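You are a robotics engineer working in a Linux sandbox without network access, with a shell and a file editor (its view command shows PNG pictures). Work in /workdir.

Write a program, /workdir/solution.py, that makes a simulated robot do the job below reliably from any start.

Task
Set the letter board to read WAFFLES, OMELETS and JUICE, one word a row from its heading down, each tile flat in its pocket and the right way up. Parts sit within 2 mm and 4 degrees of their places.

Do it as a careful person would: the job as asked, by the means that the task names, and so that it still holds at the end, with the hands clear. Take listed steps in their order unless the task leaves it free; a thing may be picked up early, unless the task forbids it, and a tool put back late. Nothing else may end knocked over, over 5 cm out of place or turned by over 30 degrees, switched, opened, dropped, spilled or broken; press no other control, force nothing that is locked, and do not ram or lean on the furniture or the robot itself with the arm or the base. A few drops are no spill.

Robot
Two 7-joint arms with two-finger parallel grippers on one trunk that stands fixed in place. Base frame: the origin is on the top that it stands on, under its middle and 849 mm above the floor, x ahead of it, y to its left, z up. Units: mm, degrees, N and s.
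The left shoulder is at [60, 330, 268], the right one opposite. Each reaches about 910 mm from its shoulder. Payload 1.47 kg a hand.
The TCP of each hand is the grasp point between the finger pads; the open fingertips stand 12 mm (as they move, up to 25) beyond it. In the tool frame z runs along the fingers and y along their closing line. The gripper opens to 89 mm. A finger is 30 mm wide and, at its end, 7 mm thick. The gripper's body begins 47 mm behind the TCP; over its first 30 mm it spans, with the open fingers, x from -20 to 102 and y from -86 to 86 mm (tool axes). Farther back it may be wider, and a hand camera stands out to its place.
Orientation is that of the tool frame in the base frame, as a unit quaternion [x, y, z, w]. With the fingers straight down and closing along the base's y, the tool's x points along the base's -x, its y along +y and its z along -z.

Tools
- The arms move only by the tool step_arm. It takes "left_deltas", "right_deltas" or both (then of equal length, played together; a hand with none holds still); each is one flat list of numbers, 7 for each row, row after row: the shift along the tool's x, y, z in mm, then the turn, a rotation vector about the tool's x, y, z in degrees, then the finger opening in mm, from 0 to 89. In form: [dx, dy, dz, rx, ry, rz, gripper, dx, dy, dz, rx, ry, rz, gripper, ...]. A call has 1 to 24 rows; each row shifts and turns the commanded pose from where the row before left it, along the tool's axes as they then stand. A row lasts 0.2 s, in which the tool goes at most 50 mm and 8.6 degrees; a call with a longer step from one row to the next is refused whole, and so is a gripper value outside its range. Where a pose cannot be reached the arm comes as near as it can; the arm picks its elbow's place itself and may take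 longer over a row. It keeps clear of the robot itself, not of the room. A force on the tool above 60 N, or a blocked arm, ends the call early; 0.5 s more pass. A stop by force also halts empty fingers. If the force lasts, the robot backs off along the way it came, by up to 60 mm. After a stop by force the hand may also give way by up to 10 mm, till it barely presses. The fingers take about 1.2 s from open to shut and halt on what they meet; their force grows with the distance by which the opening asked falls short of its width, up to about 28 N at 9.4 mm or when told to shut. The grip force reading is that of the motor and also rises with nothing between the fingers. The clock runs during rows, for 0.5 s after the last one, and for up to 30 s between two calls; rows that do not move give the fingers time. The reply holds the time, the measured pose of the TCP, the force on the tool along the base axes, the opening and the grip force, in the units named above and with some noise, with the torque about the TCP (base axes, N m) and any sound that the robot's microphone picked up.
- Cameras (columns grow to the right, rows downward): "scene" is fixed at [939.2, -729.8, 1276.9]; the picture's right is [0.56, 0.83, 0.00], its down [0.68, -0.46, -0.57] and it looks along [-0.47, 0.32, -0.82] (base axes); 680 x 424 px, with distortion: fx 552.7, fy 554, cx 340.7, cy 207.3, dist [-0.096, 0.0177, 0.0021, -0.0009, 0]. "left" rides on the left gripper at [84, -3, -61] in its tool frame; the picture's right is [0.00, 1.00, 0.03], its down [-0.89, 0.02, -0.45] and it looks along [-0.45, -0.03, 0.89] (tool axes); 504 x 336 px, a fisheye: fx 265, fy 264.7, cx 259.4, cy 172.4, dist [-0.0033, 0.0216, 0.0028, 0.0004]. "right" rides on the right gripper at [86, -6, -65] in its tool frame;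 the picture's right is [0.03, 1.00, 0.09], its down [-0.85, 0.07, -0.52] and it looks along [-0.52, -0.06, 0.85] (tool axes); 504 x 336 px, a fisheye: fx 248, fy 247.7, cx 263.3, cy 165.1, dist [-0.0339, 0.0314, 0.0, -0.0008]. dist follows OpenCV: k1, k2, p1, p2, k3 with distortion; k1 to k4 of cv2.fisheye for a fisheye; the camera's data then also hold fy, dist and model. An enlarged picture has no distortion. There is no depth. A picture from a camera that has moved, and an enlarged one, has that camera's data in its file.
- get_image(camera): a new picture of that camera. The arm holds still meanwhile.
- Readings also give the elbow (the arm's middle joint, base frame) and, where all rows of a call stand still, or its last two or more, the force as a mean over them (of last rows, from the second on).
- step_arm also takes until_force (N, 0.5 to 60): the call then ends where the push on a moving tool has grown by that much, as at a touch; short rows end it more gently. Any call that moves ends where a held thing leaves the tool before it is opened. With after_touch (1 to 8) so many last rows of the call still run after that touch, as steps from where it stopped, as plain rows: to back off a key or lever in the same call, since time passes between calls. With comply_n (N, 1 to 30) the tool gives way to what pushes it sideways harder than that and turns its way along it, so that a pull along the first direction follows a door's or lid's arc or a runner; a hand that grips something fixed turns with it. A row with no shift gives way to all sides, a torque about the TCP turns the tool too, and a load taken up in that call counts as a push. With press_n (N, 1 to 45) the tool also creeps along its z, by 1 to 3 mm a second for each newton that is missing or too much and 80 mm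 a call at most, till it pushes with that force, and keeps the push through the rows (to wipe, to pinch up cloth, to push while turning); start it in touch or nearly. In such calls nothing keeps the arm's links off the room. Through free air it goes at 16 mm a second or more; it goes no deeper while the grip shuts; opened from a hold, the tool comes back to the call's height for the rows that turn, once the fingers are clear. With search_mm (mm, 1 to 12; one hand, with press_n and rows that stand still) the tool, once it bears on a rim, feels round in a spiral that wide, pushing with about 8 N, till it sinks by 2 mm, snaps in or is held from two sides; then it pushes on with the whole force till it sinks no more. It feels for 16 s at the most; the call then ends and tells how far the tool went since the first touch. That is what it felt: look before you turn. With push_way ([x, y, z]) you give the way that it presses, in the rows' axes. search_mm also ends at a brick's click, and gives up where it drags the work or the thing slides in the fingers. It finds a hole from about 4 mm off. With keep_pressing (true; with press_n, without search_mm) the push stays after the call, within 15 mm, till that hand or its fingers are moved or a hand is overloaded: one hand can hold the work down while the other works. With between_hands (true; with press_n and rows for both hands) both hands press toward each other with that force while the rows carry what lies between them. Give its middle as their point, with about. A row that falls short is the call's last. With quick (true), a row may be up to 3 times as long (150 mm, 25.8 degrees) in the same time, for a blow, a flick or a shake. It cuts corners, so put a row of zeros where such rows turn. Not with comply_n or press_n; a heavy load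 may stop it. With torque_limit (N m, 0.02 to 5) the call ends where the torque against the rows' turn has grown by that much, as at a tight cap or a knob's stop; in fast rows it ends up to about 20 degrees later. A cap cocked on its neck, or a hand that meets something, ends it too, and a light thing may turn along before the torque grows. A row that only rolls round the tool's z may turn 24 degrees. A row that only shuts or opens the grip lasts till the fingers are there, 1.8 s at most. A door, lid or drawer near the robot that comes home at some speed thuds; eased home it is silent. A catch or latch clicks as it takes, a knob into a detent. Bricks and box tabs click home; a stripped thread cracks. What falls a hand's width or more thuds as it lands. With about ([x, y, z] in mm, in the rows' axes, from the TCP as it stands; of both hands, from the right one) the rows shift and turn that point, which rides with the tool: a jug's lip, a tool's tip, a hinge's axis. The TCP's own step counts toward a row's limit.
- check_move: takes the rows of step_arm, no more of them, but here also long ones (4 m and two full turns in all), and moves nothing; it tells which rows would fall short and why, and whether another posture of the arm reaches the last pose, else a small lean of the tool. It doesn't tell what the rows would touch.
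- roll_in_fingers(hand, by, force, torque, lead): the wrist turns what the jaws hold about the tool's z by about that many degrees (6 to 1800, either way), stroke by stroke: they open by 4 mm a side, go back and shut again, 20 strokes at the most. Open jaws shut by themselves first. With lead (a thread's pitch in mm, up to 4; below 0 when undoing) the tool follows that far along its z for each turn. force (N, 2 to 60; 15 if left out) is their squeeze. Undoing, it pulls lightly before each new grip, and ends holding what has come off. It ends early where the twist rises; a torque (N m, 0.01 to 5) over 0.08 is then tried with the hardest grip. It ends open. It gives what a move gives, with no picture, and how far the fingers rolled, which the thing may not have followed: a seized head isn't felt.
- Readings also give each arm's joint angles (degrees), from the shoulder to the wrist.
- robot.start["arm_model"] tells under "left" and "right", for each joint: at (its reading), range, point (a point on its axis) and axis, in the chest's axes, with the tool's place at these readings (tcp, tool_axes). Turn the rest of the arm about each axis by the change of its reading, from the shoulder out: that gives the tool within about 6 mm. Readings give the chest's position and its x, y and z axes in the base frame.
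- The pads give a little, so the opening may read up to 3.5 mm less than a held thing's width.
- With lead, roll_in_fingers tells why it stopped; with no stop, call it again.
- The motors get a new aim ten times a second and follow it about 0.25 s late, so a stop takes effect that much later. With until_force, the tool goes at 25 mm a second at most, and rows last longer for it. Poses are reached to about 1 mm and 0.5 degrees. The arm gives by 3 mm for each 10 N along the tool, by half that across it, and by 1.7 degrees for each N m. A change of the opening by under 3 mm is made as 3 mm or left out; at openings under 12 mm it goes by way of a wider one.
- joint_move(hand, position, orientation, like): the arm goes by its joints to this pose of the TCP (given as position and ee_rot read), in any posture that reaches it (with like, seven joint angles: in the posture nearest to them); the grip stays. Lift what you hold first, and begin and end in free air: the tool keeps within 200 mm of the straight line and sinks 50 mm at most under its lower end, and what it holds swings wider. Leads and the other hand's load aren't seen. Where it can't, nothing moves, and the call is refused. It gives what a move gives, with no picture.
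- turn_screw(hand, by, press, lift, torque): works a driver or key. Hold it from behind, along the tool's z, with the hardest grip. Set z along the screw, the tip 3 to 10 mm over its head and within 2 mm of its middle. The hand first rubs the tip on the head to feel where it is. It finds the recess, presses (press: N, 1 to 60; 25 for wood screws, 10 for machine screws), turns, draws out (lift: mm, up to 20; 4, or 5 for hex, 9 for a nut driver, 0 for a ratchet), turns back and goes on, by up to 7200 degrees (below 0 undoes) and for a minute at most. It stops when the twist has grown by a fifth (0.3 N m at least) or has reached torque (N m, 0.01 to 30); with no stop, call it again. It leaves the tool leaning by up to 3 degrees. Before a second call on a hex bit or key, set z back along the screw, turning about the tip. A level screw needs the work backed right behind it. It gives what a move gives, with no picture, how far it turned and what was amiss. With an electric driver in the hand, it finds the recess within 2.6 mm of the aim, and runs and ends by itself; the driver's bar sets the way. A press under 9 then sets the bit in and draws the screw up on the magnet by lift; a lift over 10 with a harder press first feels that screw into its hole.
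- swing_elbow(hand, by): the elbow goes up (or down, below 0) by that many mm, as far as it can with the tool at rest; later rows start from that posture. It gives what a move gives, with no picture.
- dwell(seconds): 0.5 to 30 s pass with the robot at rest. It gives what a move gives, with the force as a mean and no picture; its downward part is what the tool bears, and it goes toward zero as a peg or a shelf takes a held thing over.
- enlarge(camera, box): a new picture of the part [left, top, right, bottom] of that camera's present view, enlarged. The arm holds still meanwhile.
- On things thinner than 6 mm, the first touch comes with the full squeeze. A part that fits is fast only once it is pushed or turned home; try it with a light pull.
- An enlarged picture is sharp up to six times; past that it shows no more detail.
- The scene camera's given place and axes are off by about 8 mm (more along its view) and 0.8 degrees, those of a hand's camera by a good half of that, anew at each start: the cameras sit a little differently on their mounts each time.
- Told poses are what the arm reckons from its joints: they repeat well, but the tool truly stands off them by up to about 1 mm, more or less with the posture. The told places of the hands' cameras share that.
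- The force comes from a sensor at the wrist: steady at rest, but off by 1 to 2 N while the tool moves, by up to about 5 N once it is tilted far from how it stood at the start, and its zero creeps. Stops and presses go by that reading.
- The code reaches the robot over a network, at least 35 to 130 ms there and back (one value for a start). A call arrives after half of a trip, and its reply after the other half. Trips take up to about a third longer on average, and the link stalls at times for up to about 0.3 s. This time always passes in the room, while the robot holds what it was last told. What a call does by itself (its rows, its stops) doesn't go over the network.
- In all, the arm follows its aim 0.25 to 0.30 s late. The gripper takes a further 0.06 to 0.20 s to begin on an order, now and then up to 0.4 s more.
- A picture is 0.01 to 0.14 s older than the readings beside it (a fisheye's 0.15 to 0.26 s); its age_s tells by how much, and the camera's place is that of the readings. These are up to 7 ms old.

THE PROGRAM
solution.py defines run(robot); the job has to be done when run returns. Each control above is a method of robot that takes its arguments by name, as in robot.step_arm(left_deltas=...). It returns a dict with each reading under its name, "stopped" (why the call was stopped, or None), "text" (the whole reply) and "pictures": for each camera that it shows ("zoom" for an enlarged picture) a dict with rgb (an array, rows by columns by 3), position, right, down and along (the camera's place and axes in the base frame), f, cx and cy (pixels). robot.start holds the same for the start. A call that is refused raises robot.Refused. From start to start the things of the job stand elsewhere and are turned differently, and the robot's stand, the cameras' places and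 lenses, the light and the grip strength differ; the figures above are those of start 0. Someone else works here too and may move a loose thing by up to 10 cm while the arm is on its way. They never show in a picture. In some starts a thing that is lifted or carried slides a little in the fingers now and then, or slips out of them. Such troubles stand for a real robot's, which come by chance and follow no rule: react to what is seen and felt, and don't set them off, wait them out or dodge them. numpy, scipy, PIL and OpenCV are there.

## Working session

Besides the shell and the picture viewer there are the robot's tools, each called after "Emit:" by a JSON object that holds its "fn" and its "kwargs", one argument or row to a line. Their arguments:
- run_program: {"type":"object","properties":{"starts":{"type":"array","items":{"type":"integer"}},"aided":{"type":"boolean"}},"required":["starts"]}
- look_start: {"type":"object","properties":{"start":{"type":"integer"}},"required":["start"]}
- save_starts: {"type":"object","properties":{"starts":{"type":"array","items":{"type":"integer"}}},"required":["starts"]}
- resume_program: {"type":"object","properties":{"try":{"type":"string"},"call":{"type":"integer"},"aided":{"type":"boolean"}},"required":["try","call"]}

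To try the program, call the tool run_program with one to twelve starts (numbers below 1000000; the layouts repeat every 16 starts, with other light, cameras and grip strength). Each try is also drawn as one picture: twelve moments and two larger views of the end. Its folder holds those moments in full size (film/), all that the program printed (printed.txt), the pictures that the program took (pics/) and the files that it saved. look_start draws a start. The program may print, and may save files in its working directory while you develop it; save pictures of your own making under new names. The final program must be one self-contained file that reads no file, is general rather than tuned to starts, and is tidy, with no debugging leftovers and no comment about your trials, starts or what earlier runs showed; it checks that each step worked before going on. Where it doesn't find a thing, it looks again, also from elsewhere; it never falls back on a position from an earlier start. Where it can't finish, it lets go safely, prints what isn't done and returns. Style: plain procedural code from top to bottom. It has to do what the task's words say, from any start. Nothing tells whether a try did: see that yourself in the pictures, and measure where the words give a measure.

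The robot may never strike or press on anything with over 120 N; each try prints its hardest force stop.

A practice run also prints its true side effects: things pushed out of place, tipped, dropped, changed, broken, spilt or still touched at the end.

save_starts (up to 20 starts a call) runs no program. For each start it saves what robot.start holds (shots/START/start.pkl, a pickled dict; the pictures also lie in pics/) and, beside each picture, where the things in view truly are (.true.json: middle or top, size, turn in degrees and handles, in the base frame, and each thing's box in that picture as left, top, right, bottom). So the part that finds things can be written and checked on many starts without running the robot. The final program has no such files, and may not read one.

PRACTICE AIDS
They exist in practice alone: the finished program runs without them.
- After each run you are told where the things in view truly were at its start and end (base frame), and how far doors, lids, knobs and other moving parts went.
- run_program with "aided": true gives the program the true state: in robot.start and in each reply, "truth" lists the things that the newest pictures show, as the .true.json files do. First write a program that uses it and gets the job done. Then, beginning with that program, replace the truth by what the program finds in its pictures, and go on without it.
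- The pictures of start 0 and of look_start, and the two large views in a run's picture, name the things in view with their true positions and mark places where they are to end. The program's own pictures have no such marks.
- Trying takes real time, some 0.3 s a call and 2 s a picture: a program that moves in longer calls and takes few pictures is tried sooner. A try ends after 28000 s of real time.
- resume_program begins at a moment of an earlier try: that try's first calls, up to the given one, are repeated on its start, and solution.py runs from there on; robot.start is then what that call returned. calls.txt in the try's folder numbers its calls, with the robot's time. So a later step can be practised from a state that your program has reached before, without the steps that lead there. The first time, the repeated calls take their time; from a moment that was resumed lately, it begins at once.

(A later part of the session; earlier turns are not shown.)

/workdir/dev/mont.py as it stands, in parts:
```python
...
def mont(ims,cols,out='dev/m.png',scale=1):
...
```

```bash
cd /workdir && cut -c1-220 runs/017_start0/printed.txt | grep -v '^ *$' | head -150
```

```text
[87s/127]  mount left 1 0.95 0.08 [ 0.   -0.    0.   -0.08  0.01  0.01] [ 339.18 -105.06   11.      0.      0.     90.79] 0.9346
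[92s/131]  mount left 2 0.98 0.16 [ 2.47 -0.79 -7.88 -0.1   0.16  0.03] [ 336.64 -108.25    6.85    0.      0.     90.84] 0.9654
[94s/133]  mount left 3 0.93 0.18 [ 2.41 -1.26 -9.44 -0.21  0.08  0.28] [ 336.76 -108.14    6.77    0.      0.     90.58] 0.9706
[98s/137]  mount left 4 0.9 0.21 [ 2.74 -1.33 -9.54 -0.23  0.04  0.21] [ 336.76 -108.04    6.75    0.      0.     90.63] 0.9712
[102s/140]  mount left 5 0.9 0.27 [ 2.71 -1.33 -9.29 -0.22  0.05  0.2 ] [ 336.77 -108.01    6.63    0.      0.     90.64] 0.9709
[104s/143]  mount left 6 0.96 0.4 [ 2.63 -1.73 -8.21 -0.2   0.09  0.12] [ 336.74 -108.07    5.67    0.      0.     90.73] 0.97
[113s/149]  feel left [ 336.74 -108.07    5.67] 7.828571428571429
[113s/150]   board 0.94 725 [ 0.27 -0.32  0.23  0.09  0.06  0.  ]
[113s/150]  mount left 6 0.96 0.41 [  2.56  -0.75 -10.13  -0.2    0.09   0.12] [ 336.74 -108.06    7.83    0.      0.     90.73] 0.97
[131s/163]  mount right 1 0.89 0.16 [-0.   -0.   -0.    0.11 -0.1  -0.07] [ 339.97 -106.04    7.83    0.      0.     90.47] 0.961
[136s/168]  mount right 2 0.88 0.18 [ 0.19  1.81  0.41  0.   -0.2  -0.12] [ 337.14 -107.99    4.58    0.      0.     90.48] 0.9727
[138s/170]  mount right 3 0.86 0.17 [ 0.74  1.94  0.76  0.01 -0.28 -0.11] [ 337.09 -108.04    4.96    0.      0.     90.44] 0.9706
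[142s/174]  mount right 4 0.76 0.25 [ 1.47  2.43  1.46  0.08 -0.34 -0.42] [ 336.8  -107.85    4.74    0.      0.     90.69] 0.9696
[147s/177]  mount right 5 0.88 0.55 [ 1.14  2.53  1.37  0.06 -0.29 -0.48] [ 336.89 -107.75    5.25    0.      0.     90.77] 0.9682
[149s/180]  mount right 6 0.9 0.5 [ 1.07  2.61  1.38  0.05 -0.25 -0.53] [ 336.87 -107.78    5.45    0.      0.     90.83] 0.9674
[160s/188]  feel right [ 336.87 -107.78    5.45] 7.828571428571429
[160s/189]   board 0.84 723 [ 0.18 -0.02 -0.24  0.01 -0.02 -0.02]
[160s/189]  mount right 6 0.9 0.49 [ 0.85  3.84 -0.64  0.05 -0.25 -0.54] [ 336.87 -107.78    7.83    0.      0.     90.84] 0.9674
[196s/245]  feel right [ 520.   -100.     -7.24] -8.271428571428572
[196s/245] survey 19 missing  thick 14.09 table -8.27 spots 801 ['left', 'right']
[204s/253] take C [553.9 -13.1   6.5   0.    0.  103.2] right grip [ 0.  0. 15.  0. -0.  0.] 39 52 pocket 17 cost 10 nope 0 [-121.  -36.  148.   98.   23.   52.  -85.]
[213s/260] PICK FAIL C 51.9
[220s/266] take J [505.6  75.3   6.2   0.    0.  164.6] right grip [ 0.  0. 15.  0. -0.  0.] 39 52 pocket 14 cost 10 nope 0 [-114.  -39.  151.   93.   22.   54. -136.]
[232s/280]   held [ 0.07 -0.14 -0.8  -0.02 -0.09  0.04] 38.6
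[232s/281]   board 0.84 470 [-0.19 -0.    0.04  0.11 -0.01 -0.03]
[240s/289]   insert dz 0.22 drift [ 0.3  0.  -0. ]  [ -0.28  -0.41 -10.83   0.14  -0.09   0.12]
[243s/293]   seated 14 J 0.99 [-0.51 -0.38  0.81  0.11 -0.17  0.08] tries 2 side 0
[250s/299] take F [ 323.6 -322.7    6.5    0.     0.    89.3] right grip [ 0.  0. 15.  0. -0.  0.] 39 52 pocket 2 cost 10 nope 0 [-131.   38.  124.  166.  -45.   47.  -55.]
[261s/309]   held [ 0.64 -0.2  -0.8   0.29 -0.23  0.05] 38.6
[261s/310]   board 0.79 478 [ 0.4   0.18 -0.27  0.12 -0.07  0.02]
[272s/322]   insert dz 1.1 drift [ 1.    0.1  -0.16]  [ 0.32 -0.75 -9.96 -0.04 -0.07  0.2 ]
[276s/326]   seated 2 F 0.987 [-0.01 -0.32  1.27  0.06 -0.2   0.31] tries 4 side 0
[283s/332] take U [167.2  29.6   6.4   0.    0.  113.6] right grip [ 0.  0. 15.  0. -0.  0.] 39 52 pocket 15 cost 10 nope 0 [-71.   2. 144. 148.  -3.  34. -38.]
[296s/344]   held [ 0.73 -0.12 -0.32 -0.09  0.16  0.19] 38.6
[296s/344]   board 0.78 491 [-0.27 -0.16 -0.03  0.09  0.04 -0.04]
[303s/351]   insert dz 0.91 drift [ 0.2  0.4 -0. ]  [  0.1   -0.24 -10.14  -0.01  -0.08   0.22]
[307s/355]   seated 15 U 0.987 [-0.41 -0.05  1.06  0.02 -0.08  0.25] tries 2 side 0
[314s/360] take L [ 457.7 -333.7    6.3    0.     0.   -38.6] right grip [  0.   0.  15. 180.  -0.   0.] 39 52 pocket 4 cost 10 nope 0 [ -83.   17.   82.  142.  -28.   39. -121.]
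[330s/377]   held [ 0.04  0.56 -0.14  0.05  0.01  0.37] 38.6
[330s/378]   board 0.85 453 [ 0.59  0.04  0.23  0.05 -0.09  0.02]
[339s/388]   insert dz 1.26 drift [ 0.3 -0.1  0. ]  [-0.11 -0.21 -9.79 -0.03  0.09 -0.11]
[343s/392]   seated 4 L 0.992 [-0.18 -0.62  0.96 -0.02  0.15 -0.24] tries 3 side 180
[351s/399] take M [338.1  95.5   6.8   0.    0.  178.3] right grip [  0.   0.  15. 180.  -0.   0.] 39 52 pocket 8 cost 10 nope 0 [-94. -22. 150. 119.  16.  43.  47.]
[364s/413]   held [-1.    0.56 -1.44 -0.39  0.46  0.37] 38.6
[364s/414]   board 0.73 394 [-0.68 -0.   -0.03  0.05  0.13  0.06]
[373s/423]   insert dz 4.38 drift [0.1  0.   0.08] RIM [ 0.08 -0.07 -6.67  0.02 -0.11 -0.08]
[376s/427]   held [ 0.39 -0.25 -0.15 -0.04 -0.06 -0.06] 38.6
[376s/428]   board 0.77 403 [ 0.11 -0.19 -0.12  0.06  0.15 -0.04]
[392s/444]   insert dz 0.75 drift [0.2  0.5  0.16]  [  0.3   -0.06 -10.31   0.06   0.08  -0.19]
[396s/448]   seated 8 M 0.986 [-0.14 -0.23  0.95 -0.06  0.26 -0.33] tries 6 side 180
[404s/455] take E [ 390.3 -356.5    6.4    0.     0.   -12.1] right grip [ 0.  0. 15.  0. -0.  0.] 39 52 pocket 5 cost 10 nope 0 [-110.   41.  101.  152.  -54.   52.   47.]
[417s/467]   held [ 0.37  0.04 -4.05  0.15  0.09  0.13] 38.6
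[417s/468]   board 0.79 451 [ 0.5   0.18  0.02  0.11 -0.07 -0.  ]
[422s/473]   insert dz 0.99 drift [0.3 0.3 0. ]  [  0.53  -0.36 -10.07   0.07   0.17  -0.04]
[426s/477]   seated 5 E 0.987 [ 0.49 -0.15  1.22  0.03 -0.09 -0.  ] tries 1 side 0
[433s/483] take W [414.9 162.1   6.5   0.    0.   77.8] right grip [ 0.  0. 15.  0. -0.  0.] 39 52 pocket 0 cost 10 nope 0 [ 11.  54.  60.  90. -50.  66.   4.]
[445s/497]   held [-0.12 -0.17 -0.85  0.23 -0.03 -0.11] 38.6
[445s/498]   board 0.8 249 [-0.51  0.31 -0.11  0.   -0.02 -0.02]
[459s/512]   insert dz 1.09 drift [0.4 0.2 0. ]  [-0.12 -0.74 -9.96 -0.09 -0.03  0.07]
[463s/516]   seated 0 W 0.987 [-0.26 -0.42  0.99  0.07 -0.13  0.35] tries 5 side 0
[469s/521]  over F [ 248.2 -385.7    8.2    0.     0.   176.1] right grip [ -1.   0.  18. 180. -15.   0.] 39 52 pocket 3 cost 43 nope 2 [-136.   52.  117.  164.  -46.   73.   28.]
[472s/524] take F [ 249.5 -384.7    6.1    0.     0.   176.2] right grip [ -1.   0.  18. 180. -15.   0.] 39 52 pocket 3 cost 35 nope 1 [-136.   51.  116.  164.  -46.   73.   28.]
[484s/537]   held [-0.81  0.38 -0.46 -0.02  0.35  0.12] 38.6
[484s/538]   board 0.8 389 [ 0.38 -0.55  0.18  0.02 -0.   -0.04]
[496s/549]   insert dz 0.84 drift [-0.3  0.4  0. ]  [  0.24  -0.07 -10.22   0.13   0.31   0.05]
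[499s/553]   seated 3 F 0.986 [-0.09 -0.5   0.76 -0.18 -0.02 -0.  ] tries 4 side 180
[508s/560] take S [513.5 146.    6.3   0.    0.   98.1] right grip [  0.   0.  15. 180.  -0.   0.] 39 52 pocket 6 cost 10 nope 0 [-110.  -52.  144.   74.   32.   64.  112.]
[520s/571]   held [ 0.13  0.4  -0.11  0.04  0.12  0.38] 38.6
[520s/572]   board 0.84 282 [ 0.19 -0.05  0.17  0.07  0.01  0.05]
[530s/583]   insert dz 0.19 drift [-0.1  0.4 -0. ]  [  0.23  -0.03 -10.87   0.04  -0.05  -0.01]
[534s/586]   seated 6 S 0.99 [ 0.19 -0.4   0.86  0.02  0.09 -0.13] tries 3 side 180
[540s/593] take E [223.5 217.2   6.6   0.    0.  119.3] right grip [  0.   0.  15. 180.  -0.   0.] 39 52 pocket 9 cost 10 nope 0 [-75. -35. 143. 102.  26.  51. 117.]
[553s/606]   held [-0.79  0.36 -0.67 -0.04  0.18  0.22] 38.6
[553s/606]   board 0.75 339 [-0.53  0.11 -0.14  0.13  0.06 -0.02]
[560s/614]   insert dz 0.77 drift [0.3 0.1 0. ]  [  0.16  -0.06 -10.28   0.04   0.09  -0.07]
[564s/618]   seated 9 E 0.99 [ 0.   -0.26  1.06  0.    0.12 -0.01] tries 2 side 180
[571s/624] take I [ 587.2 -279.9    6.4    0.     0.    38.7] right grip [  0.   0.  15. 180.  -0.   0.] 39 52 pocket 16 cost 10 nope 0 [-124.  -38.  123.  111.   40.   53.  120.]
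[581s/634]   held [ 0.04  0.31 -0.47 -0.13  0.12  0.16] 38.6
[581s/635]   board 0.74 233 [ 0.09 -0.3  -0.2   0.2   0.02 -0.02]
[595s/649]   insert dz 0.56 drift [ 0.   0.4 -0. ]  [  0.17  -0.35 -10.49  -0.05   0.04   0.05]
[599s/653]   seated 16 I 0.991 [-0.19 -0.4   0.84 -0.13  0.11 -0.06] tries 5 side 180
[607s/659] take T [ 565.4 -389.2    6.4    0.     0.    25.1] right grip [  0.   0.  15. 180.  -0.   0.] 39 52 pocket 12 cost 10 nope 0 [-132.  -36.  120.  116.   40.   52.  121.]
[620s/672]   held [ 0.19  0.48 -2.25 -0.02  0.33  0.21] 38.6
[620s/673]   board 0.87 231 [ 0.42  0.08  0.43  0.16 -0.02  0.04]
[629s/683]   insert dz 0.36 drift [ 0.2  0.2 -0. ]  [  0.31  -0.42 -10.7   -0.02   0.     0.06]
[633s/687]   seated 12 T 0.991 [ 0.22 -0.22  0.59 -0.02  0.15  0.05] tries 3 side 180
[641s/694] take L [ 193.6  120.2    6.6   -0.    -0.  -166.4] right grip [  0.   0.  15. 180.  -0.   0.] 39 52 pocket 10 cost 10 nope 0 [-68. -17. 142. 128.  15.  40.  49.]
[654s/706]   held [-0.04  0.16 -0.17  0.2   0.14  0.26] 38.6
[654s/707]   board 0.79 222 [-0.22 -0.01  0.08  0.11 -0.   -0.03]
[663s/716]   insert dz 0.75 drift [ 0.1 -0.3  0. ]  [ -0.11  -0.07 -10.3    0.04  -0.02   0.14]
[667s/719]   seated 10 L 0.991 [-0.07 -0.16  0.76 -0.02  0.05  0.07] tries 3 side 180
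[675s/726] take A [ 335.1 -439.5    6.4    0.     0.   163.3] right grip [  0.   0.  15. 180.  -0.   0.] 39 52 pocket 1 cost 10 nope 0 [-130.   60.  103.  157.  -66.   68.   43.]
[687s/738]   held [-0.14  0.37 -0.84 -0.09  0.1   0.27] 38.6
[687s/739]   board 0.79 179 [-0.21  0.5  -0.24 -0.01  0.01  0.04]
[704s/755]   insert dz 0.73 drift [0.1 0.7 0. ]  [  0.39   0.14 -10.33  -0.1   -0.23  -0.21]
[707s/759]   seated 1 A 0.991 [ 0.34 -0.    0.62 -0.17 -0.07 -0.24] tries 6 side 180
[716s/765] take O [ 444.3 -431.2    6.3    0.     0.   164.4] right grip [  0.   0.  15. 180.  -0.   0.] 39 52 pocket 7 cost 10 nope 0 [-102.   52.   90.  138.  -62.   62.   45.]
[728s/777]   held [ 0.05  0.29 -1.03 -0.16 -0.15  0.09] 38.6
[728s/777]   board 0.8 145 [-0.64 -0.1   0.37 -0.15  0.06 -0.04]
[738s/787]   insert dz -0.04 drift [ 0.1   0.2  -0.08]  [  0.1   -0.21 -11.09   0.08   0.1    0.14]
[741s/790]   seated 7 O 0.991 [-0.2  -0.27  0.38 -0.05  0.06  0.21] tries 3 side -180
[750s/797] take S [ 416.3 -506.8    6.1    0.     0.    10.8] right grip [  0.   0.  15. 180.  -0.   0.] 39 52 pocket 13 cost 10 nope 0 [-108.   14.   81.  142.  -23.   38.  160.]
[762s/808]   held [ 0.68  0.3  -3.42  0.09  1.07  0.19] 38.6
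[762s/809]   board 0.84 198 [ 1.1  -0.45 -0.24  0.2  -0.06  0.01]
[784s/830]   insert dz 0.63 drift [0.3  0.3  0.16]  [  0.3   -0.5  -10.42  -0.    -0.14   0.06]
[788s/834]   seated 13 S 0.99 [ 0.14 -0.39  0.7   0.02  0.07 -0.02] tries 9 side 180
[796s/840] take E [ 330.7  210.5    6.6   -0.    -0.  -158.8] right grip [  0.   0.  15. 180.  -0.   0.] 39 52 pocket 11 cost 10 nope 0 [-90. -41. 146.  92.  26.  56.  27.]
[809s/854]   held [-1.12  0.22 -0.46 -0.   -0.02  0.26] 38.6
[809s/855]   board 0.88 145 [-0.7  -0.03  0.26  0.03  0.07  0.05]
[816s/862]   insert dz 0.62 drift [0.1 0.2 0. ]  [  0.38  -0.21 -10.44  -0.     0.14  -0.17]
[820s/866]   seated 11 E 0.989 [ 0.41 -0.24  0.5  -0.09  0.02 -0.19] tries 2 side 180
[824s/870] TILE NOT THERE C [553.88 -13.1    6.5    0.     0.   103.16]
[824s/870] PICK FAIL C 51.5
[831s/883] SEEK TILES C ->  [('C', array([ 517., -103.,    7.,    0.,    0.,  105.]))]
[842s/891] take C [ 516.3 -103.2    6.3    0.     0.   104.9] right grip [  0.   0.  15. 180.  -0.   0.] 39 52 pocket 17 cost 10 nope 0 [-105.  -31.  128.  117.   33.   48.   79.]
[853s/901]   held [-0.94  0.28 -0.32 -0.18  0.16  0.25] 38.6
[853s/902]   board 0.94 94 [-0.34  0.02  0.03 -0.09  0.02 -0.04]
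[859s/907]   insert dz 0.33 drift [ 0.3  0.2 -0. ]  [  0.48  -0.18 -10.73  -0.1    0.08  -0.06]
[862s/911]   seated 17 C 0.989 [ 0.78 -0.11  0.44 -0.03  0.13  0.02] tries 1 side 180
[871s/918] take E [  97.3 -412.9    6.4    0.     0.   178.6] right grip [  0.  19.  17.  90. -30.   0.] 31 44 pocket None cost 258 nope 0 [-74. -31.  -8. 172.   1.  68.  11.]
[890s/935] PUT DOWN right [ 288.62 -431.43   76.68 -111.43  -30.33   -0.24]
[898s/941] take E [ 298.4 -405.7    6.6    0.     0.   159.1] right grip [  0.   0.  15. 180.  -0.   0.] 39 52 pocket 18 cost 10 nope 0 [-29. -29.  15. 171.  12.  38.  -5.]
[912s/954]   held [-0.41  0.13 -1.07 -0.14  0.07  0.29] 38.6
[912s/955]   board 0.94 80 [ 0.37 -0.17 -0.34  0.04  0.06 -0.03]
[918s/960]   insert dz 0.31 drift [ 0.3   0.4  -0.16]  [  0.33  -0.28 -10.74   0.03  -0.09  -0.31]
[921s/964]   seated 18 E 0.989 [ 0.42  0.11  0.69 -0.04  0.09 -0.28] tries 1 side 179
[930s/970]   board 0.89 145 [ 0.43  0.62  0.17  0.03 -0.09  0.16]
[930s/970] find board [ 336.85 -107.49    8.08    0.      0.     90.93]
[935s/974]   seated 10 L 0.981 [ 0.01 -0.86  0.72  0.06  0.07 -0.08] tries 1 side -54
[939s/978]   seated 9 E 0.979 [ 0.14 -0.56  0.75 -0.07 -0.02 -0.16] tries 1 side -59
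[943s/982]   seated 3 F 0.977 [ 0.51 -0.81  0.8   0.06  0.02 -0.1 ] tries 1 side -47
[947s/986]   seated 2 F 0.975 [ 0.04 -0.09  0.71  0.02  0.05  0.22] tries 1 side -54
[952s/990]   seated 12 T 0.98 [ 0.2  -1.11  0.53  0.07  0.12 -0.13] tries 1 side -44
[956s/994]   seated 1 A 0.983 [ 0.57  0.04  1.   -0.13 -0.01 -0.25] tries 1 side -61
[960s/998]   seated 0 W 0.982 [-0.57  0.16  0.74 -0.05  0.04  0.18] tries 1 side -69
The board reads WAFFLES, OMELETS, JUICE
[969s/1004] end 19 93 checks
```

View /workdir/runs/017_start0/film.png

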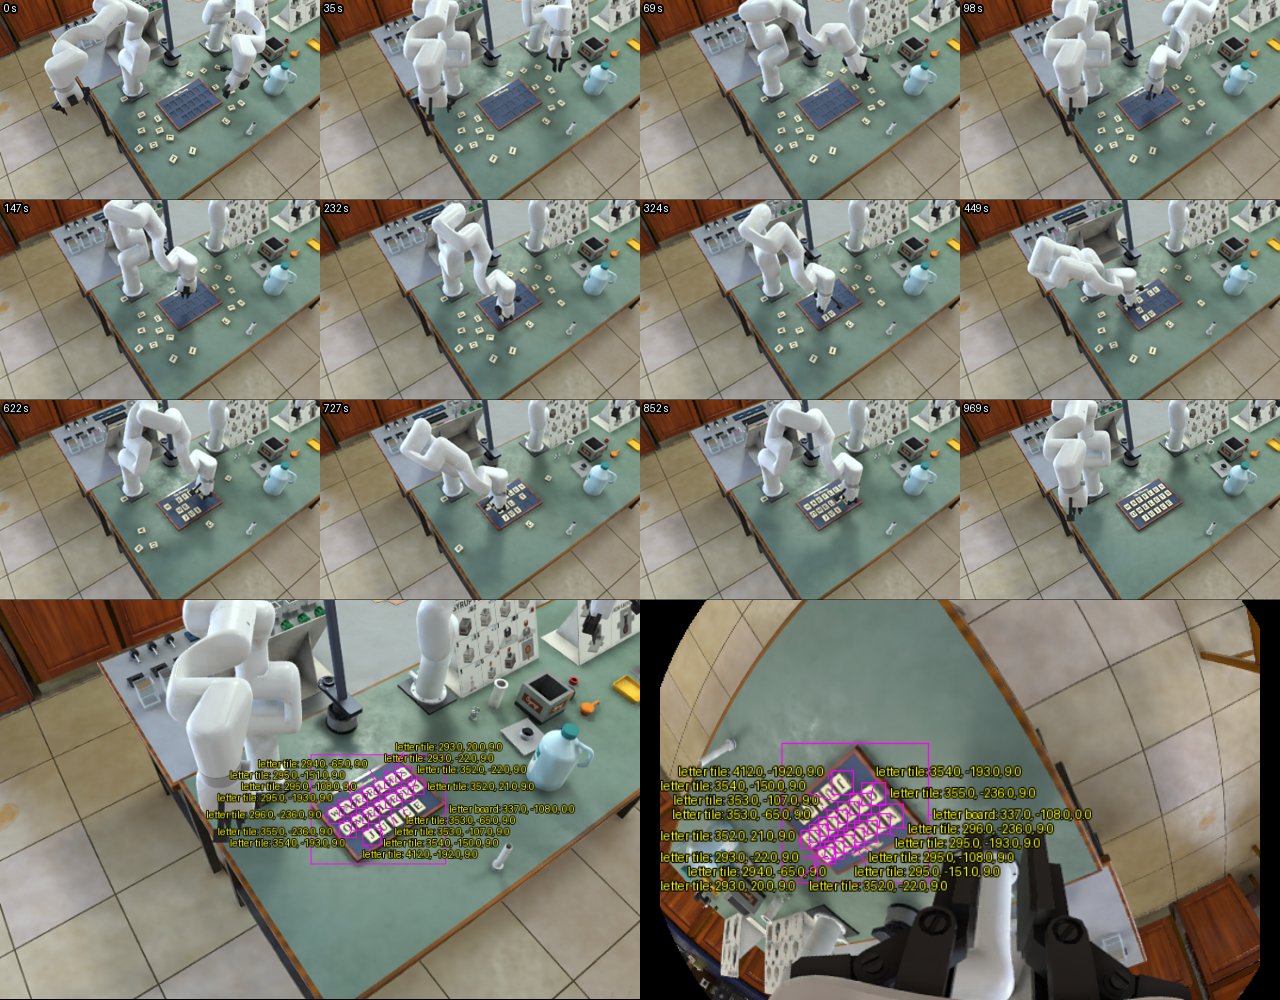

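```bash
cd /workdir && cat > dev/sum.sh <<'EOF'
#!/bin/bash
for d in runs/$1_start*; do echo "== $d"; grep -E 'STOP|FAIL|SEEK|LOST|NOT |TOUCH|BAD|RIM|PUT DOWN|DROPPED|CRASH|Error|survey|end [0-9]|Not fin|lifted|File' $d/printed.txt | cut -c1-${2:-200} | head -${3:-25}; done
EOF
chmod +x dev/sum.sh; dev/sum.sh 017; ls runs/017_start0; du -sh runs/017_start0; df -h /workdir | tail -1
```

```text
== runs/017_start0
[196s/245] survey 19 missing  thick 14.09 table -8.27 spots 801 ['left', 'right']
[213s/260] PICK FAIL C 51.9
[373s/423]   insert dz 4.38 drift [0.1  0.   0.08] RIM [ 0.08 -0.07 -6.67  0.02 -0.11 -0.08]
[824s/870] TILE NOT THERE C [553.88 -13.1    6.5    0.     0.   103.16]
[824s/870] PICK FAIL C 51.5
[831s/883] SEEK TILES C ->  [('C', array([ 517., -103.,    7.,    0.,    0.,  105.]))]
[890s/935] PUT DOWN right [ 288.62 -431.43   76.68 -111.43  -30.33   -0.24]
[969s/1004] end 19 93 checks
== runs/017_start1
[171s/214] survey 19 missing  thick 15.84 table -9.57 spots 504 ['left', 'right']
[198s/242]   insert dz 4.94 drift [0.3 0.  0. ] RIM [-0.12 -0.43 -7.24 -0.04 -0.12  0.06]
[455s/497]   insert dz 4.5 drift [ 0.4  -0.1   0.07] RIM [ 0.11 -0.44 -7.68  0.15  0.09  0.22]
[776s/800]   HELD BAD [0. 0. 0. 0. 0. 0.] 44.9
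[789s/812] PUT DOWN right [182.44 -66.28  78.02  79.72 -15.02   0.12]
[820s/840]   lifted right [ 88.  88.  88.  88.  88.  91.  95. 105. 105.  79.] 
[837s/856]   lifted right [110. 121. 121. 121. 110. 100.  77.  77.  77.  62.] LOAD
[837s/857]   HELD BAD [0. 0. 0. 0. 0. 0.] 44.9
[850s/869] PUT DOWN right [ 349.85 -337.82   77.06  -60.31  -29.8     0.1 ]
[914s/929]   HELD BAD [ 0.  0.  0.  0. -0.  0.] 44.9
[927s/940] PUT DOWN left [345.23 248.03  77.    79.6  -29.97   0.07]
[1012s/1011] end 19 106 checks
== runs/017_start2
[100s/144] TRAVEL FAIL right [ 387.76 -559.33  410.    -35.      0.      0.  ] [379.43 216.63 117.87 123.47   0.    -0.06]
[174s/233] survey 19 missing  thick 12.95 table -3.77 spots 779 ['right', 'left']
[330s/404]   insert dz 4.58 drift [0.5 0.1 0. ] RIM [-0.31  0.52 -5.74 -0.26  0.01 -0.12]
[408s/488]   insert dz 5.0 drift [0.1 0.2 0. ] RIM [-0.31  0.28 -5.32  0.04 -0.06  0.06]
[415s/498]   insert dz 4.76 drift [0.6 0.  0. ] RIM [ 0.09  0.47 -5.56  0.08  0.05 -0.09]
[429s/514]   insert dz 5.16 drift [0.7 0.4 0. ] RIM [-0.44  0.35 -5.17  0.04  0.08  0.07]
[631s/723] MOVE STOP left stopped in row 6 (left hand): the held thing left the tool; the commanded pose is now the measured one goal [378.13 286.85  80.61  78.31   0.     0.  ] now [ 318.    -91.5   
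[631s/723] TRAVEL FAIL left [378.13 286.85  58.18  78.31   0.     0.  ] [ 318.    -91.5    81.1  -110.94    0.06    0.09]
[631s/723] DROPPED M [318.  -91.5  81.1]
[638s/733] SEEK TILES M ->  [('M', array([ 315., -122.,   10.,    0.,    0.,   53.]))]
[711s/805]   insert dz 4.3 drift [-0.1   0.4   0.16] RIM [-0.26 -0.02 -6.03 -0.26 -0.12 -0.18]
[723s/818]   insert dz 3.84 drift [-0.3   0.2  -0.09] RIM [-0.18 -0.18 -6.48  0.14  0.03 -0.3 ]
[736s/834]   insert dz 4.98 drift [0.2 0.4 0. ] RIM [-0.59  0.33 -5.34 -0.39 -0.01 -0.11]
[744s/843]   insert dz 4.36 drift [0.2 0.  0. ] RIM [ 0.12  0.06 -5.96  0.1   0.15  0.3 ]
[756s/857]   insert dz 4.62 drift [-0.6 -0.3  0. ] RIM [ 0.2  -0.25 -5.7   0.05 -0.06 -0.16]
[793s/898]   HELD BAD [0. 0. 0. 0. 0. 0.] 40.1
[807s/911] PUT DOWN left [ 556.03  191.36   83.37 -121.83  -14.98   -0.22]
[849s/950] MOVE STOP left stopped in row 5 (left hand): the held thing left the tool; the commanded pose is now the measured one goal [252.62 567.92  80.19 -17.56   0.     0.  ] now [252.3  568.    80
[849s/950] DROPPED I [252.3 568.   80.8]
[849s/950] PICK FAIL I 30.5
[854s/958] SEEK TILES I ->  [('I', array([256., 569.,  16.,  -5.,   3., 162.]))]
[919s/1022]   insert dz 3.96 drift [ 0.3  0.2 -0. ] RIM [-0.32  0.36 -6.36  0.46 -0.05 -0.16]
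[965s/1061]   HELD BAD [-0.  0.  0. -0. -0. -0.] 40.3
[978s/1074] PUT DOWN right [186.75 111.64  83.09  58.29 -15.02  -0.04]
[1074s/1161]   NOT SEATED 4 L 0.984 [ 0.05  1.39  2.77  1.48  0.48 -0.6 ] tries 2 side 77
== runs/017_start4
[171s/227] survey 19 missing  thick 15.22 table -0.77 spots 508 ['right', 'left']
[669s/746]   HELD BAD [0. 0. 0. 0. 0. 0.] 45.5
[682s/759] PUT DOWN left [182.72  86.89  86.97  71.6  -14.96  -0.12]
[728s/804]   HELD BAD [0. 0. 0. 0. 0. 0.] 45.5
[741s/817] PUT DOWN left [205.5  -44.48  86.21  71.74 -15.08  -0.12]
[873s/947]   HELD BAD [ 0.  0.  0.  0. -0.  0.] 45.5
[886s/959] PUT DOWN right [210.67 -47.96  86.7   71.67 -29.93  -0.12]
[984s/1049] end 19 102 checks
calls.txt
film
film.png
log.pkl
pics
printed.txt
solution.py
92M	runs/017_start0
/dev/vda        252G  3.9G   78G   5% /
```

```bash
cd /workdir && cut -c1-200 runs/017_start2/printed.txt | grep -v '^ *$' | sed -n '16,200p'; ls runs/017_start2/pics | tail -5; ls runs/017_start2/pics | wc -l
```

```text
[129s/168]  mount left 6 0.91 0.59 [-1.3  -2.45  0.66 -0.13  0.34  0.18] [ 380.11  216.47   11.68   -0.     -0.   -101.66] 1.0078
[139s/175]  feel left [380.11 216.47  11.68] 11.028571428571432
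[139s/176]   board 0.94 708 [-0.08  0.14 -0.16  0.12  0.01 -0.03]
[139s/176]  mount left 6 0.91 0.59 [-1.26 -2.75  1.23 -0.13  0.34  0.18] [ 380.11  216.47   11.03   -0.     -0.   -101.67] 1.0078
[174s/233]  feel left [560.   200.    -5.21] -3.7714285714285722
[174s/233] survey 19 missing  thick 12.95 table -3.77 spots 779 ['right', 'left']
[180s/239] take O [577.3 280.3   9.7   0.    0.  -22.1] left grip [ 0.  0. 15.  0. -0.  0.] 40 53 pocket 7 cost 11 nope 0 [ -3.  21.   9. 116.  -5.  44. -13.]
[192s/253]   held [-0.33 -0.04  0.22 -0.18 -0.27 -0.1 ] 40.1
[192s/254]   board 0.87 406 [ 0.2  -0.84 -0.05  0.14  0.04 -0.01]
[201s/264]   insert dz 1.19 drift [-0.2 -0.2 -0. ]  [-0.01  0.1  -9.14 -0.04 -0.09 -0.03]
[205s/268]   seated 7 O 0.993 [ 0.11  0.44  0.89  0.09 -0.06 -0.2 ] tries 3 side 0
[211s/274] take C [453.2 416.9  10.2   0.    0.   63.9] left grip [   0.    0.   15. -180.   -0.    0.] 40 53 pocket 17 cost 11 nope 0 [ -16.    2.    4.  142.   -0.   36. -128.]
[227s/293]   held [-0.03  0.45 -0.55  0.04 -0.13 -0.26] 40.1
[227s/294]   board 0.89 519 [-0.15  0.95  0.4   0.31 -0.03 -0.  ]
[236s/304]   insert dz 0.41 drift [-0.5  0.1  0. ]  [-0.11 -0.3  -9.91  0.04 -0.13 -0.02]
[240s/308]   seated 17 C 0.991 [ 0.29 -0.28  0.72  0.14 -0.08 -0.04] tries 3 side -180
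[246s/314] take L [106.1  39.9  10.    0.    0.   71.7] left grip [ 0.  0. 15.  0. -0.  0.] 40 53 pocket 4 cost 11 nope 0 [ 17. -44.  70. 159.  53.  54. 113.]
[260s/329]   held [-0.19  0.31  0.18  0.02  0.06 -0.18] 40.1
[260s/330]   board 0.88 570 [-0.01 -0.16  0.13  0.18  0.03  0.  ]
[273s/345]   insert dz 1.31 drift [0.1 0.2 0. ]  [-0.22  0.17 -9.02 -0.05 -0.03  0.05]
[277s/349]   seated 4 L 0.99 [-0.29  0.24  0.59  0.15 -0.07 -0.04] tries 5 side 0
[283s/354] take F [492.3 -37.9  10.2   0.    0.  -89.7] left grip [ 0.  0. 15.  0. -0.  0.] 40 53 pocket 2 cost 11 nope 0 [ 22.  30.  21. 104. -14.  48. -40.]
[294s/365]   held [-0.52  0.3  -0.55  0.14  0.24 -0.48] 40.3
[294s/366]   board 0.87 439 [-0.08 -0.36 -0.57  0.14  0.03  0.01]
[305s/377]   insert dz 1.25 drift [ 0.1 -0.3 -0. ]  [ 0.07  0.38 -9.08  0.12 -0.33 -0.25]
[308s/381]   seated 2 F 0.989 [-0.04  0.17  1.2   0.04 -0.09 -0.  ] tries 4 side 0
[315s/387] take U [ 572.   393.4   10.    -0.    -0.  -102.2] left grip [ 0.  0. 15.  0. -0.  0.] 40 53 pocket 15 cost 11 nope 0 [ -14.   20.    8.  117.   -4.   43. -106.]
[325s/398]   held [-0.29  0.07 -0.36  0.37  0.24 -0.38] 40.1
[325s/399]   board 0.88 404 [ 0.28  0.21  0.36  0.24  0.05 -0.04]
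[330s/404]   insert dz 4.58 drift [0.5 0.1 0. ] RIM [-0.31  0.52 -5.74 -0.26  0.01 -0.12]
[333s/408]   held [ 0.08  0.2  -0.1   0.1   0.07  0.06] 40.1
[333s/409]   board 0.86 407 [ 0.06 -0.16 -0.18  0.23  0.07  0.  ]
[344s/421]   insert dz 0.76 drift [0.2 0.2 0. ]  [-0.39  0.4  -9.57  0.01  0.1  -0.22]
[348s/425]   seated 15 U 0.989 [-0.03  0.37  0.89  0.06 -0.03 -0.15] tries 4 side 0
[356s/432] take T [338.9 438.3   9.7   0.    0.  166.9] left grip [   0.    0.   15. -180.   -0.    0.] 40 53 pocket 12 cost 11 nope 0 [-35. -17.  15. 162.   8.  36. -40.]
[368s/446]   held [ 1.18  0.43 -4.04  0.29  0.56 -0.09] 40.1
[368s/447]   board 0.81 341 [-0.55  0.44 -0.08  0.2  -0.05 -0.  ]
[379s/458]   insert dz 1.46 drift [-0.2 -0.5 -0. ]  [ 0.3  -0.21 -8.86  0.11 -0.03  0.18]
[382s/461]   seated 12 T 0.992 [ 0.15 -0.33  1.    0.14 -0.09  0.06] tries 4 side -180
[389s/468] take E [391.1 -43.3  10.1   0.    0.  -73.4] left grip [   0.    0.   15. -180.   -0.    0.] 40 53 pocket 5 cost 11 nope 0 [-73. -36. 116. 118.  42.  53. 126.]
[399s/479]   held [-0.22  0.27 -0.04  0.52 -0.01 -0.18] 40.1
[399s/480]   board 0.87 286 [-0.01  0.24 -0.15  0.24 -0.11  0.03]
[408s/488]   insert dz 5.0 drift [0.1 0.2 0. ] RIM [-0.31  0.28 -5.32  0.04 -0.06  0.06]
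[411s/493]   held [-0.52  0.32 -0.09  0.04  0.12  0.02] 40.1
[411s/493]   board 0.87 284 [-0.39  0.03 -0.26  0.22 -0.09  0.  ]
[415s/498]   insert dz 4.76 drift [0.6 0.  0. ] RIM [ 0.09  0.47 -5.56  0.08  0.05 -0.09]
[419s/503]   held [-0.03 -0.58 -0.05  0.05 -0.05 -0.01] 40.1
[419s/503]   board 0.85 283 [ 0.05 -0.34  0.05  0.22 -0.1  -0.  ]
[429s/514]   insert dz 5.16 drift [0.7 0.4 0. ] RIM [-0.44  0.35 -5.17  0.04  0.08  0.07]
[433s/519]   held [ 0.33 -0.01  0.11  0.05 -0.12  0.02] 40.1
[433s/519]   board 0.87 284 [ 0.01 -0.1  -0.07  0.21 -0.12  0.02]
[442s/529]   insert dz 1.54 drift [ 0.3 -0.2 -0. ]  [-0.08  0.16 -8.79  0.09 -0.04 -0.09]
[445s/533]   seated 5 E 0.991 [-0.52  0.59  1.56  0.13 -0.08 -0.13] tries 3 side -180
[451s/539] take L [ 448.  -126.9    9.7   -0.    -0.  -119.2] left grip [   0.    0.   15. -180.   -0.    0.] 40 53 pocket 10 cost 11 nope 0 [-92. -46. 131.  93.  39.  60.  88.]
[462s/550]   held [-0.75  0.17 -2.27  0.22 -0.16 -0.16] 40.1
[462s/550]   board 0.85 362 [ 0.16 -0.28  0.57  0.2  -0.1  -0.01]
[467s/555]   insert dz 1.17 drift [0.4 0.1 0. ]  [-0.01  0.48 -9.15  0.1   0.24  0.06]
[471s/559]   seated 10 L 0.993 [ 0.28  0.39  0.64  0.12 -0.09 -0.08] tries 1 side -180
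[477s/565] take A [191.1 -44.1   9.7   0.    0.   67.7] left grip [ 0.  0. 15.  0. -0.  0.] 40 53 pocket 1 cost 11 nope 0 [-22. -32.  93. 140.  46.  48. 105.]
[491s/579]   held [-0.14  0.16 -0.72 -0.22  0.16 -0.02] 40.1
[491s/580]   board 0.81 264 [ 0.63 -0.27 -0.17  0.09  0.05 -0.01]
[502s/592]   insert dz 0.88 drift [ 0.  -0.1  0. ]  [ 0.27  0.12 -9.44  0.03  0.1   0.21]
[505s/596]   seated 1 A 0.992 [0.2  0.17 0.8  0.04 0.01 0.04] tries 4 side 0
[513s/602] take E [442.8 499.9  10.    0.    0.   -2.7] left grip [ 0.  0. 15.  0. -0.  0.] 40 53 pocket 9 cost 11 nope 0 [-29.   5.   5. 139.  -1.  36. -26.]
[526s/615]   held [ 0.13  0.17 -0.39  0.05 -0.07 -0.25] 40.1
[526s/616]   board 0.85 237 [-0.03  0.35  0.31  0.31  0.08 -0.02]
[539s/630]   insert dz 0.71 drift [ 0.1 -0.4  0. ]  [ 0.09  0.05 -9.61 -0.11 -0.09  0.24]
[542s/633]   seated 9 E 0.989 [-0.06  0.28  0.58  0.09 -0.05  0.26] tries 5 side 0
[550s/640] take J [300.4  -9.6   9.7   0.    0.  -35.8] left grip [ 0.  0. 15.  0. -0.  0.] 40 53 pocket 14 cost 11 nope 0 [  3.   7.  52. 139.  -9.  37.  26.]
[562s/653]   held [ 0.45  0.15  0.21 -0.23 -0.13 -0.42] 40.3
[562s/654]   board 0.81 232 [ 0.43 -0.28 -0.3   0.18  0.01 -0.04]
[574s/666]   insert dz 0.81 drift [ 0.5 -0.2  0. ]  [ 0.07  0.32 -9.51  0.07  0.06  0.03]
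[577s/670]   seated 14 J 0.992 [ 0.06  0.36  1.01  0.12  0.01 -0.01] tries 4 side 0
[585s/677] take E [312.6 542.4   9.9   0.    0.  -13.7] left grip [ 0.  0. 15.  0. -0.  0.] 40 53 pocket 11 cost 11 nope 0 [-40. -11.   0. 156.   0.  35. -54.]
[597s/690]   held [ 0.27  0.03 -0.52  0.1  -0.08 -0.43] 40.3
[597s/691]   board 0.83 310 [-0.44  0.51  0.43  0.32  0.04  0.04]
[612s/706]   insert dz 0.46 drift [0.1 0.2 0. ]  [ 0.08  0.16 -9.87  0.01 -0.01  0.14]
[616s/710]   seated 11 E 0.989 [-0.21  0.41  0.42  0.06 -0.04  0.21] tries 6 side 1
[622s/716] take M [ 307.7 -162.3   10.2    0.     0.    34.3] left grip [   0.    0.   15. -180.   -0.    0.] 40 53 pocket 8 cost 11 nope 0 [ 31.  31.  36. 108. -23.  49. -67.]
[631s/723] MOVE STOP left stopped in row 6 (left hand): the held thing left the tool; the commanded pose is now the measured one goal [378.13 286.85  80.61  78.31   0.     0.  ] now [ 318.    -91.5   
[631s/723] TRAVEL FAIL left [378.13 286.85  58.18  78.31   0.     0.  ] [ 318.    -91.5    81.1  -110.94    0.06    0.09]
[631s/723] DROPPED M [318.  -91.5  81.1]
[638s/733] SEEK TILES M ->  [('M', array([ 315., -122.,   10.,    0.,    0.,   53.]))]
[648s/741] take M [ 314.9 -122.3   10.2    0.     0.    53.3] left grip [ 0.  0. 15.  0. -0.  0.] 40 53 pocket 8 cost 11 nope 0 [ 42.  22.  20. 116. -11.  44. 122.]
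[662s/755]   held [-0.08  0.21 -0.64 -0.05  0.12 -0.26] 40.1
[662s/756]   board 0.85 169 [ 0.17 -0.73 -0.32  0.22  0.13  0.  ]
[675s/769]   insert dz 1.36 drift [ 0.4 -0.3  0. ]  [-0.11  0.17 -8.97 -0.04 -0.05 -0.01]
[678s/772]   seated 8 M 0.987 [-0.39  0.06  0.79  0.03  0.03  0.08] tries 5 side 0
[686s/779] take S [386.3 523.3   9.9   0.    0.    1.3] left grip [ 0.  0. 15.  0. -0.  0.] 40 53 pocket 6 cost 11 nope 0 [-13.  -2. -18. 147.  -1.  35. -29.]
[698s/792]   held [-0.05  0.38 -0.46 -0.04  0.14 -0.39] 40.3
[698s/792]   board 0.93 241 [ 0.19  1.54  0.14  0.16 -0.05  0.04]
[711s/805]   insert dz 4.3 drift [-0.1   0.4   0.16] RIM [-0.26 -0.02 -6.03 -0.26 -0.12 -0.18]
[714s/809]   held [-0.43 -0.32  0.28  0.02 -0.13  0.1 ] 40.3
[714s/810]   board 0.92 239 [-0.36 -0.24  0.23  0.16 -0.04 -0.03]
[723s/818]   insert dz 3.84 drift [-0.3   0.2  -0.09] RIM [-0.18 -0.18 -6.48  0.14  0.03 -0.3 ]
[726s/823]   held [ 0.1   0.15  0.02  0.21 -0.04  0.11] 40.3
[726s/823]   board 0.91 239 [-0.    0.03 -0.02  0.17 -0.05  0.02]
[736s/834]   insert dz 4.98 drift [0.2 0.4 0. ] RIM [-0.59  0.33 -5.34 -0.39 -0.01 -0.11]
[740s/838]   held [-0.07 -0.15 -0.22 -0.06  0.02 -0.03] 40.3
[740s/839]   board 0.9 239 [ 0.03 -0.03 -0.3   0.16 -0.04 -0.03]
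[744s/843]   insert dz 4.36 drift [0.2 0.  0. ] RIM [ 0.12  0.06 -5.96  0.1   0.15  0.3 ]
[748s/848]   held [ 0.3   0.26 -0.23  0.09 -0.03  0.14] 40.3
[748s/848]   board 0.89 244 [ 0.07  0.07 -0.19  0.18 -0.06  0.02]
[756s/857]   insert dz 4.62 drift [-0.6 -0.3  0. ] RIM [ 0.2  -0.25 -5.7   0.05 -0.06 -0.16]
[759s/862]   held [-0.03 -0.15  0.19 -0.09  0.11 -0.09] 40.3
[759s/863]   board 0.91 242 [ 0.07 -0.26  0.23  0.15 -0.04 -0.01]
[768s/872]   insert dz 0.78 drift [0.  0.1 0. ]  [-0.24  0.19 -9.54 -0.04  0.05  0.08]
[772s/875]   seated 6 S 0.991 [-0.35 -0.47  0.59  0.05 -0.   -0.03] tries 3 side 0
[781s/886] take F [107.1 142.9   9.7   0.    0.  -21.3] left grip [  1.   0.  19.   0. -15.   0.] 40 53 pocket 3 cost 37 nope 3 [ 55. -35.  12. 172.  20.  55.  29.]
[793s/898]   HELD BAD [0. 0. 0. 0. 0. 0.] 40.1
[807s/911] PUT DOWN left [ 556.03  191.36   83.37 -121.83  -14.98   -0.22]
[811s/915] take F [ 558.5  195.2    9.9   -0.    -0.  -122.1] left grip [ 0.  0. 15.  0. -0.  0.] 40 53 pocket 3 cost 11 nope 0 [  18.   20.   -3.  117.    1.   43. -108.]
[822s/925]   held [ 1.05  0.15 -0.38  0.25 -0.1  -0.57] 40.3
[822s/926]   board 0.75 189 [-0.31 -0.53 -0.08  0.17 -0.02  0.01]
[831s/934]   insert dz 1.11 drift [-0.1  0.2  0. ]  [-0.28  0.19 -9.21 -0.07 -0.13  0.08]
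[835s/938]   seated 3 F 0.989 [-0.57  0.29  0.77  0.05 -0.04  0.26] tries 3 side 1
[843s/945] take I [252.6 567.9   9.8   0.    0.  -17.6] left grip [ 0.  0. 15.  0. -0.  0.] 40 53 pocket 16 cost 11 nope 0 [-26. -17. -28. 161. -14.  36. -59.]
[849s/950] MOVE STOP left stopped in row 5 (left hand): the held thing left the tool; the commanded pose is now the measured one goal [252.62 567.92  80.19 -17.56   0.     0.  ] now [252.3  568.    80
[849s/950] DROPPED I [252.3 568.   80.8]
[849s/950] PICK FAIL I 30.5
[854s/958] SEEK TILES I ->  [('I', array([256., 569.,  16.,  -5.,   3., 162.]))]
[863s/965] take I [252.5 567.7   9.5   0.    0.  -18.3] left grip [ 0.  0. 15.  0. -0.  0.] 40 53 pocket 16 cost 12 nope 0 [-24. -18. -30. 161. -15.  36. -58.]
[875s/977]   held [-0.23 -0.02 -0.35  0.16  0.06 -0.21] 40.3
[875s/978]   board 0.8 174 [ 0.48 -0.14 -0.1   0.32  0.05  0.09]
[884s/987]   insert dz 0.64 drift [0.3 0.2 0. ]  [-0.38  0.17 -9.68  0.21  0.31 -0.22]
[887s/990]   seated 16 I 0.993 [-0.36  0.12  0.86  0.06  0.02 -0.22] tries 3 side 0
[894s/996] take S [215.6 441.2   9.7   0.    0.  -75.7] left grip [-8.  0. 15. -0. -0.  0.] 40 53 pocket 13 cost 26 nope 0 [-18. -52. -30. 180. -30.  53. -94.]
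[906s/1008]   held [-0.64 -0.07 -0.47  0.12  0.08 -0.1 ] 40.1
[906s/1009]   board 0.95 153 [ 0.12  0.67  0.47  0.24 -0.05 -0.11]
[919s/1022]   insert dz 3.96 drift [ 0.3  0.2 -0. ] RIM [-0.32  0.36 -6.36  0.46 -0.05 -0.16]
[922s/1025]   held [ 0.05  0.22  0.06  0.67 -0.06 -0.02] 40.3
[922s/1026]   board 0.95 154 [-0.05  0.21  0.02  0.25 -0.04 -0.03]
[927s/1031]   insert dz -0.01 drift [ 0.1 -0.3  0. ]  [  0.27   0.35 -10.31  -0.09  -0.15   0.17]
[931s/1035]   seated 13 S 0.992 [ 0.04  0.19  0.43  0.02 -0.02  0.08] tries 1 side 0
[954s/1052] take E [ 251.1 -212.4    9.8    0.     0.   -86.3] right grip [ -5.   0.  19. 180. -15.   0.] 40 53 pocket 18 cost 42 nope 0 [ 11. -32.  37. 168.   9.  48. -58.]
[965s/1061]   HELD BAD [-0.  0.  0. -0. -0. -0.] 40.3
[978s/1074] PUT DOWN right [186.75 111.64  83.09  58.29 -15.02  -0.04]
[983s/1078] take E [ 183.   104.5   10.    -0.    -0.  -121.6] right grip [  0.   0.  15. 180.  -0.   0.] 40 53 pocket 18 cost 11 nope 0 [ 22.  16.  52. 131. -20.  41.  31.]
[994s/1088]   held [-0.31  0.46 -0.26 -0.05 -0.14 -0.13] 40.1
[994s/1089]   board 0.94 84 [-1.61 -1.02 -0.03  0.05 -0.05  0.26]
[1007s/1101]   insert dz 0.87 drift [0.  0.2 0. ]  [-0.31 -0.03 -9.45 -0.01  0.27  0.22]
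[1010s/1105]   seated 18 E 0.991 [-0.38  0.23  0.54 -0.06 -0.14  0.14] tries 5 side -180
[1032s/1121] take W [133.5 461.    9.6   0.    0.  -51.1] left grip [-13.   0.  19.  -0.  15.   0.] 40 53 pocket 0 cost 64 nope 0 [ -49.  -62.  -47.  179.  -30.   66. -108.]
[1044s/1133]   held [ 0.22  0.28 -0.05  0.29 -0.01 -0.34] 40.1
[1044s/1134]   board 0.97 70 [ 0.5  -0.46 -0.33  0.25  0.09 -0.21]
[1051s/1141]   insert dz 0.83 drift [0.3 0.3 0. ]  [-0.37  0.42 -9.48 -0.   -0.07 -0.07]
[1054s/1144]   seated 0 W 0.992 [-0.14  0.25  0.67  0.1   0.08 -0.04] tries 2 side 0
[1061s/1150]   board 0.91 139 [ 0.33  1.12 -0.01  0.18 -0.12  0.04]
[1061s/1150] find board [ 380.3   216.65   11.18   -0.     -0.   -101.65]
[1066s/1154]   seated 10 L 0.99 [ 0.59  0.35  1.13  0.43 -0.   -0.15] tries 2 side 82
[1070s/1158]   seated 16 I 0.992 [ 0.28  0.77  1.37  0.8   0.05 -0.28] tries 2 side 80
[1074s/1161]   NOT SEATED 4 L 0.984 [ 0.05  1.39  2.77  1.48  0.48 -0.6 ] tries 2 side 77
[1074s/1161] INSPECT FAIL 4
[1078s/1165]   seated 8 M 0.989 [-0.09 -0.36  0.75  0.32  0.1   0.02] tries 2 side 97
[1082s/1169]   seated 18 E 0.985 [-0.11  0.32  0.76  0.06  0.06  0.2 ] tries 2 side 63
[1086s/1173]   seated 0 W 0.99 [-0.51 -0.1   0.79  0.35 -0.06 -0.03] tries 2 side 103
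[1091s/1178]   seated 6 S 0.987 [ 0.13 -0.16  0.33  0.08  0.29 -0.13] tries 2 side 65
The board reads WAFFLES, OMELETS, JUICE
[1101s/1186] end 19 117 checks
983_zoom.png
987_zoom.json
987_zoom.png
992_zoom.json
992_zoom.png
446
```

```bash
cd /workdir && head -3 runs/017_start2/calls.txt; grep -nE ' (79[23]|96[45]|107[34])\.[0-9] ?s?' runs/017_start2/calls.txt | cut -c1-150; cat runs/017_start2/pics/987_zoom.json; cat dev/lib.py; cat dev/mont.py
```

```text
1 1.0 s step_arm
2 2.3 s step_arm
3 5.7 s joint_move
702:702 792.0 s step_arm
703:703 793.2 s step_arm
704:704 793.3 s enlarge
705:705 793.8 s check_move
837:837 965.2 s step_arm
838:838 965.2 s enlarge
839:839 965.8 s check_move
918:918 1073.7 s step_arm
919:919 1073.9 s enlarge
920:920 1074.3 s check_move
{"position": [538.8, 333.6, 160.1], "right": [0.0296, -0.9984, -0.049], "down": [-0.8803, -0.0493, 0.4718], "along": [-0.4735, 0.029, -0.8803], "f": 494.0, "cx": 210.2, "cy": 258.7, "age_s": 0.238}import os
os.environ['OMP_NUM_THREADS']='1';os.environ['OPENBLAS_NUM_THREADS']='1'
import glob,pickle,sys,time
sys.path.insert(0,'/workdir/dev')
from mont import mont
for f in sorted(glob.glob('/workdir/src/*.py')): exec(compile(open(f).read(),f,'exec'))
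np.set_printoptions(suppress=True,linewidth=200,precision=2)
RUNS={int(d.split('start')[1]):d for d in glob.glob('/workdir/runs/00[89]_start*')}
def load(n):
    T,wide,zooms,cal,br=pickle.load(open(RUNS[n]+'/log.pkl','rb'))
    for v in wide+zooms+cal: v.opening=16
    for v in wide[:3]: v.opening=89
    job.bracket=br; job.mount={c:np.eye(4) for c in('scene','left','right')}; job.thick=14.; job.seated={}; job.scale=1
    job.shoulder={'left':np.array([60,330,268.]),'right':np.array([60,-330,268.])}
    return T,wide,zooms,cal
import json
def pic(path,camera,opening=40):
    d=json.load(open(path[:-4]+'.json')); d['rgb']=cv2.imread(path)[...,::-1]
    job.reading={camera+'_gripper_width':opening}
    return as_view(camera,d)
import cv2,numpy as np,sys
def mont(ims,cols,out='dev/m.png',scale=1):
    ims=[cv2.imread(i) if isinstance(i,str) else i for i in ims]
    ims=[cv2.cvtColor(i,cv2.COLOR_GRAY2BGR) if i.ndim==2 else i for i in ims]
    H=max(i.shape[0] for i in ims);W=max(i.shape[1] for i in ims)
    rows=(len(ims)+cols-1)//cols
    M=np.zeros((rows*H,cols*W,3),np.uint8)
    for k,i in enumerate(ims): M[k//cols*H:k//cols*H+i.shape[0],k%cols*W:k%cols*W+i.shape[1]]=i
    if scale!=1: M=cv2.resize(M,None,fx=scale,fy=scale,interpolation=cv2.INTER_AREA if scale<1 else cv2.INTER_CUBIC)
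    cv2.imwrite(out,M)
if __name__=='__main__': mont(sys.argv[3:],int(sys.argv[1]),scale=float(sys.argv[2]))
```

```bash
cd /workdir && cat > dev/at.py <<'EOF'
import sys,glob,re
sys.path.insert(0,'/workdir/dev')
from mont import mont
def zooms(run):
    ts=[float(l.split()[1]) for l in open(f'/workdir/runs/{run}/calls.txt') if 'enlarge' in l]
    fs=sorted(glob.glob(f'/workdir/runs/{run}/pics/*_zoom.png'),key=lambda f:int(f.split('/')[-1].split('_')[0]))
    assert len(ts)==len(fs),(len(ts),len(fs))
    return list(zip(ts,fs))
def at(run,t): return min(zooms(run),key=lambda p:abs(p[0]-t))[1]
if __name__=='__main__':
    fs=[]
    for a in sys.argv[3:]:
        run,ts=a.split(':'); fs+=[at(run,float(t)) for t in ts.split(',')]
    print(fs); mont(fs,int(sys.argv[1]),scale=float(sys.argv[2]))
EOF
python dev/at.py 3 0.8 017_start2:793.3,965.2,1073.9 017_start1:837,914 017_start4:873
```

```text
['/workdir/runs/017_start2/pics/754_zoom.png', '/workdir/runs/017_start2/pics/892_zoom.png', '/workdir/runs/017_start2/pics/975_zoom.png', '/workdir/runs/017_start1/pics/733_zoom.png', '/workdir/runs/017_start1/pics/787_zoom.png', '/workdir/runs/017_start4/pics/754_zoom.png']
```

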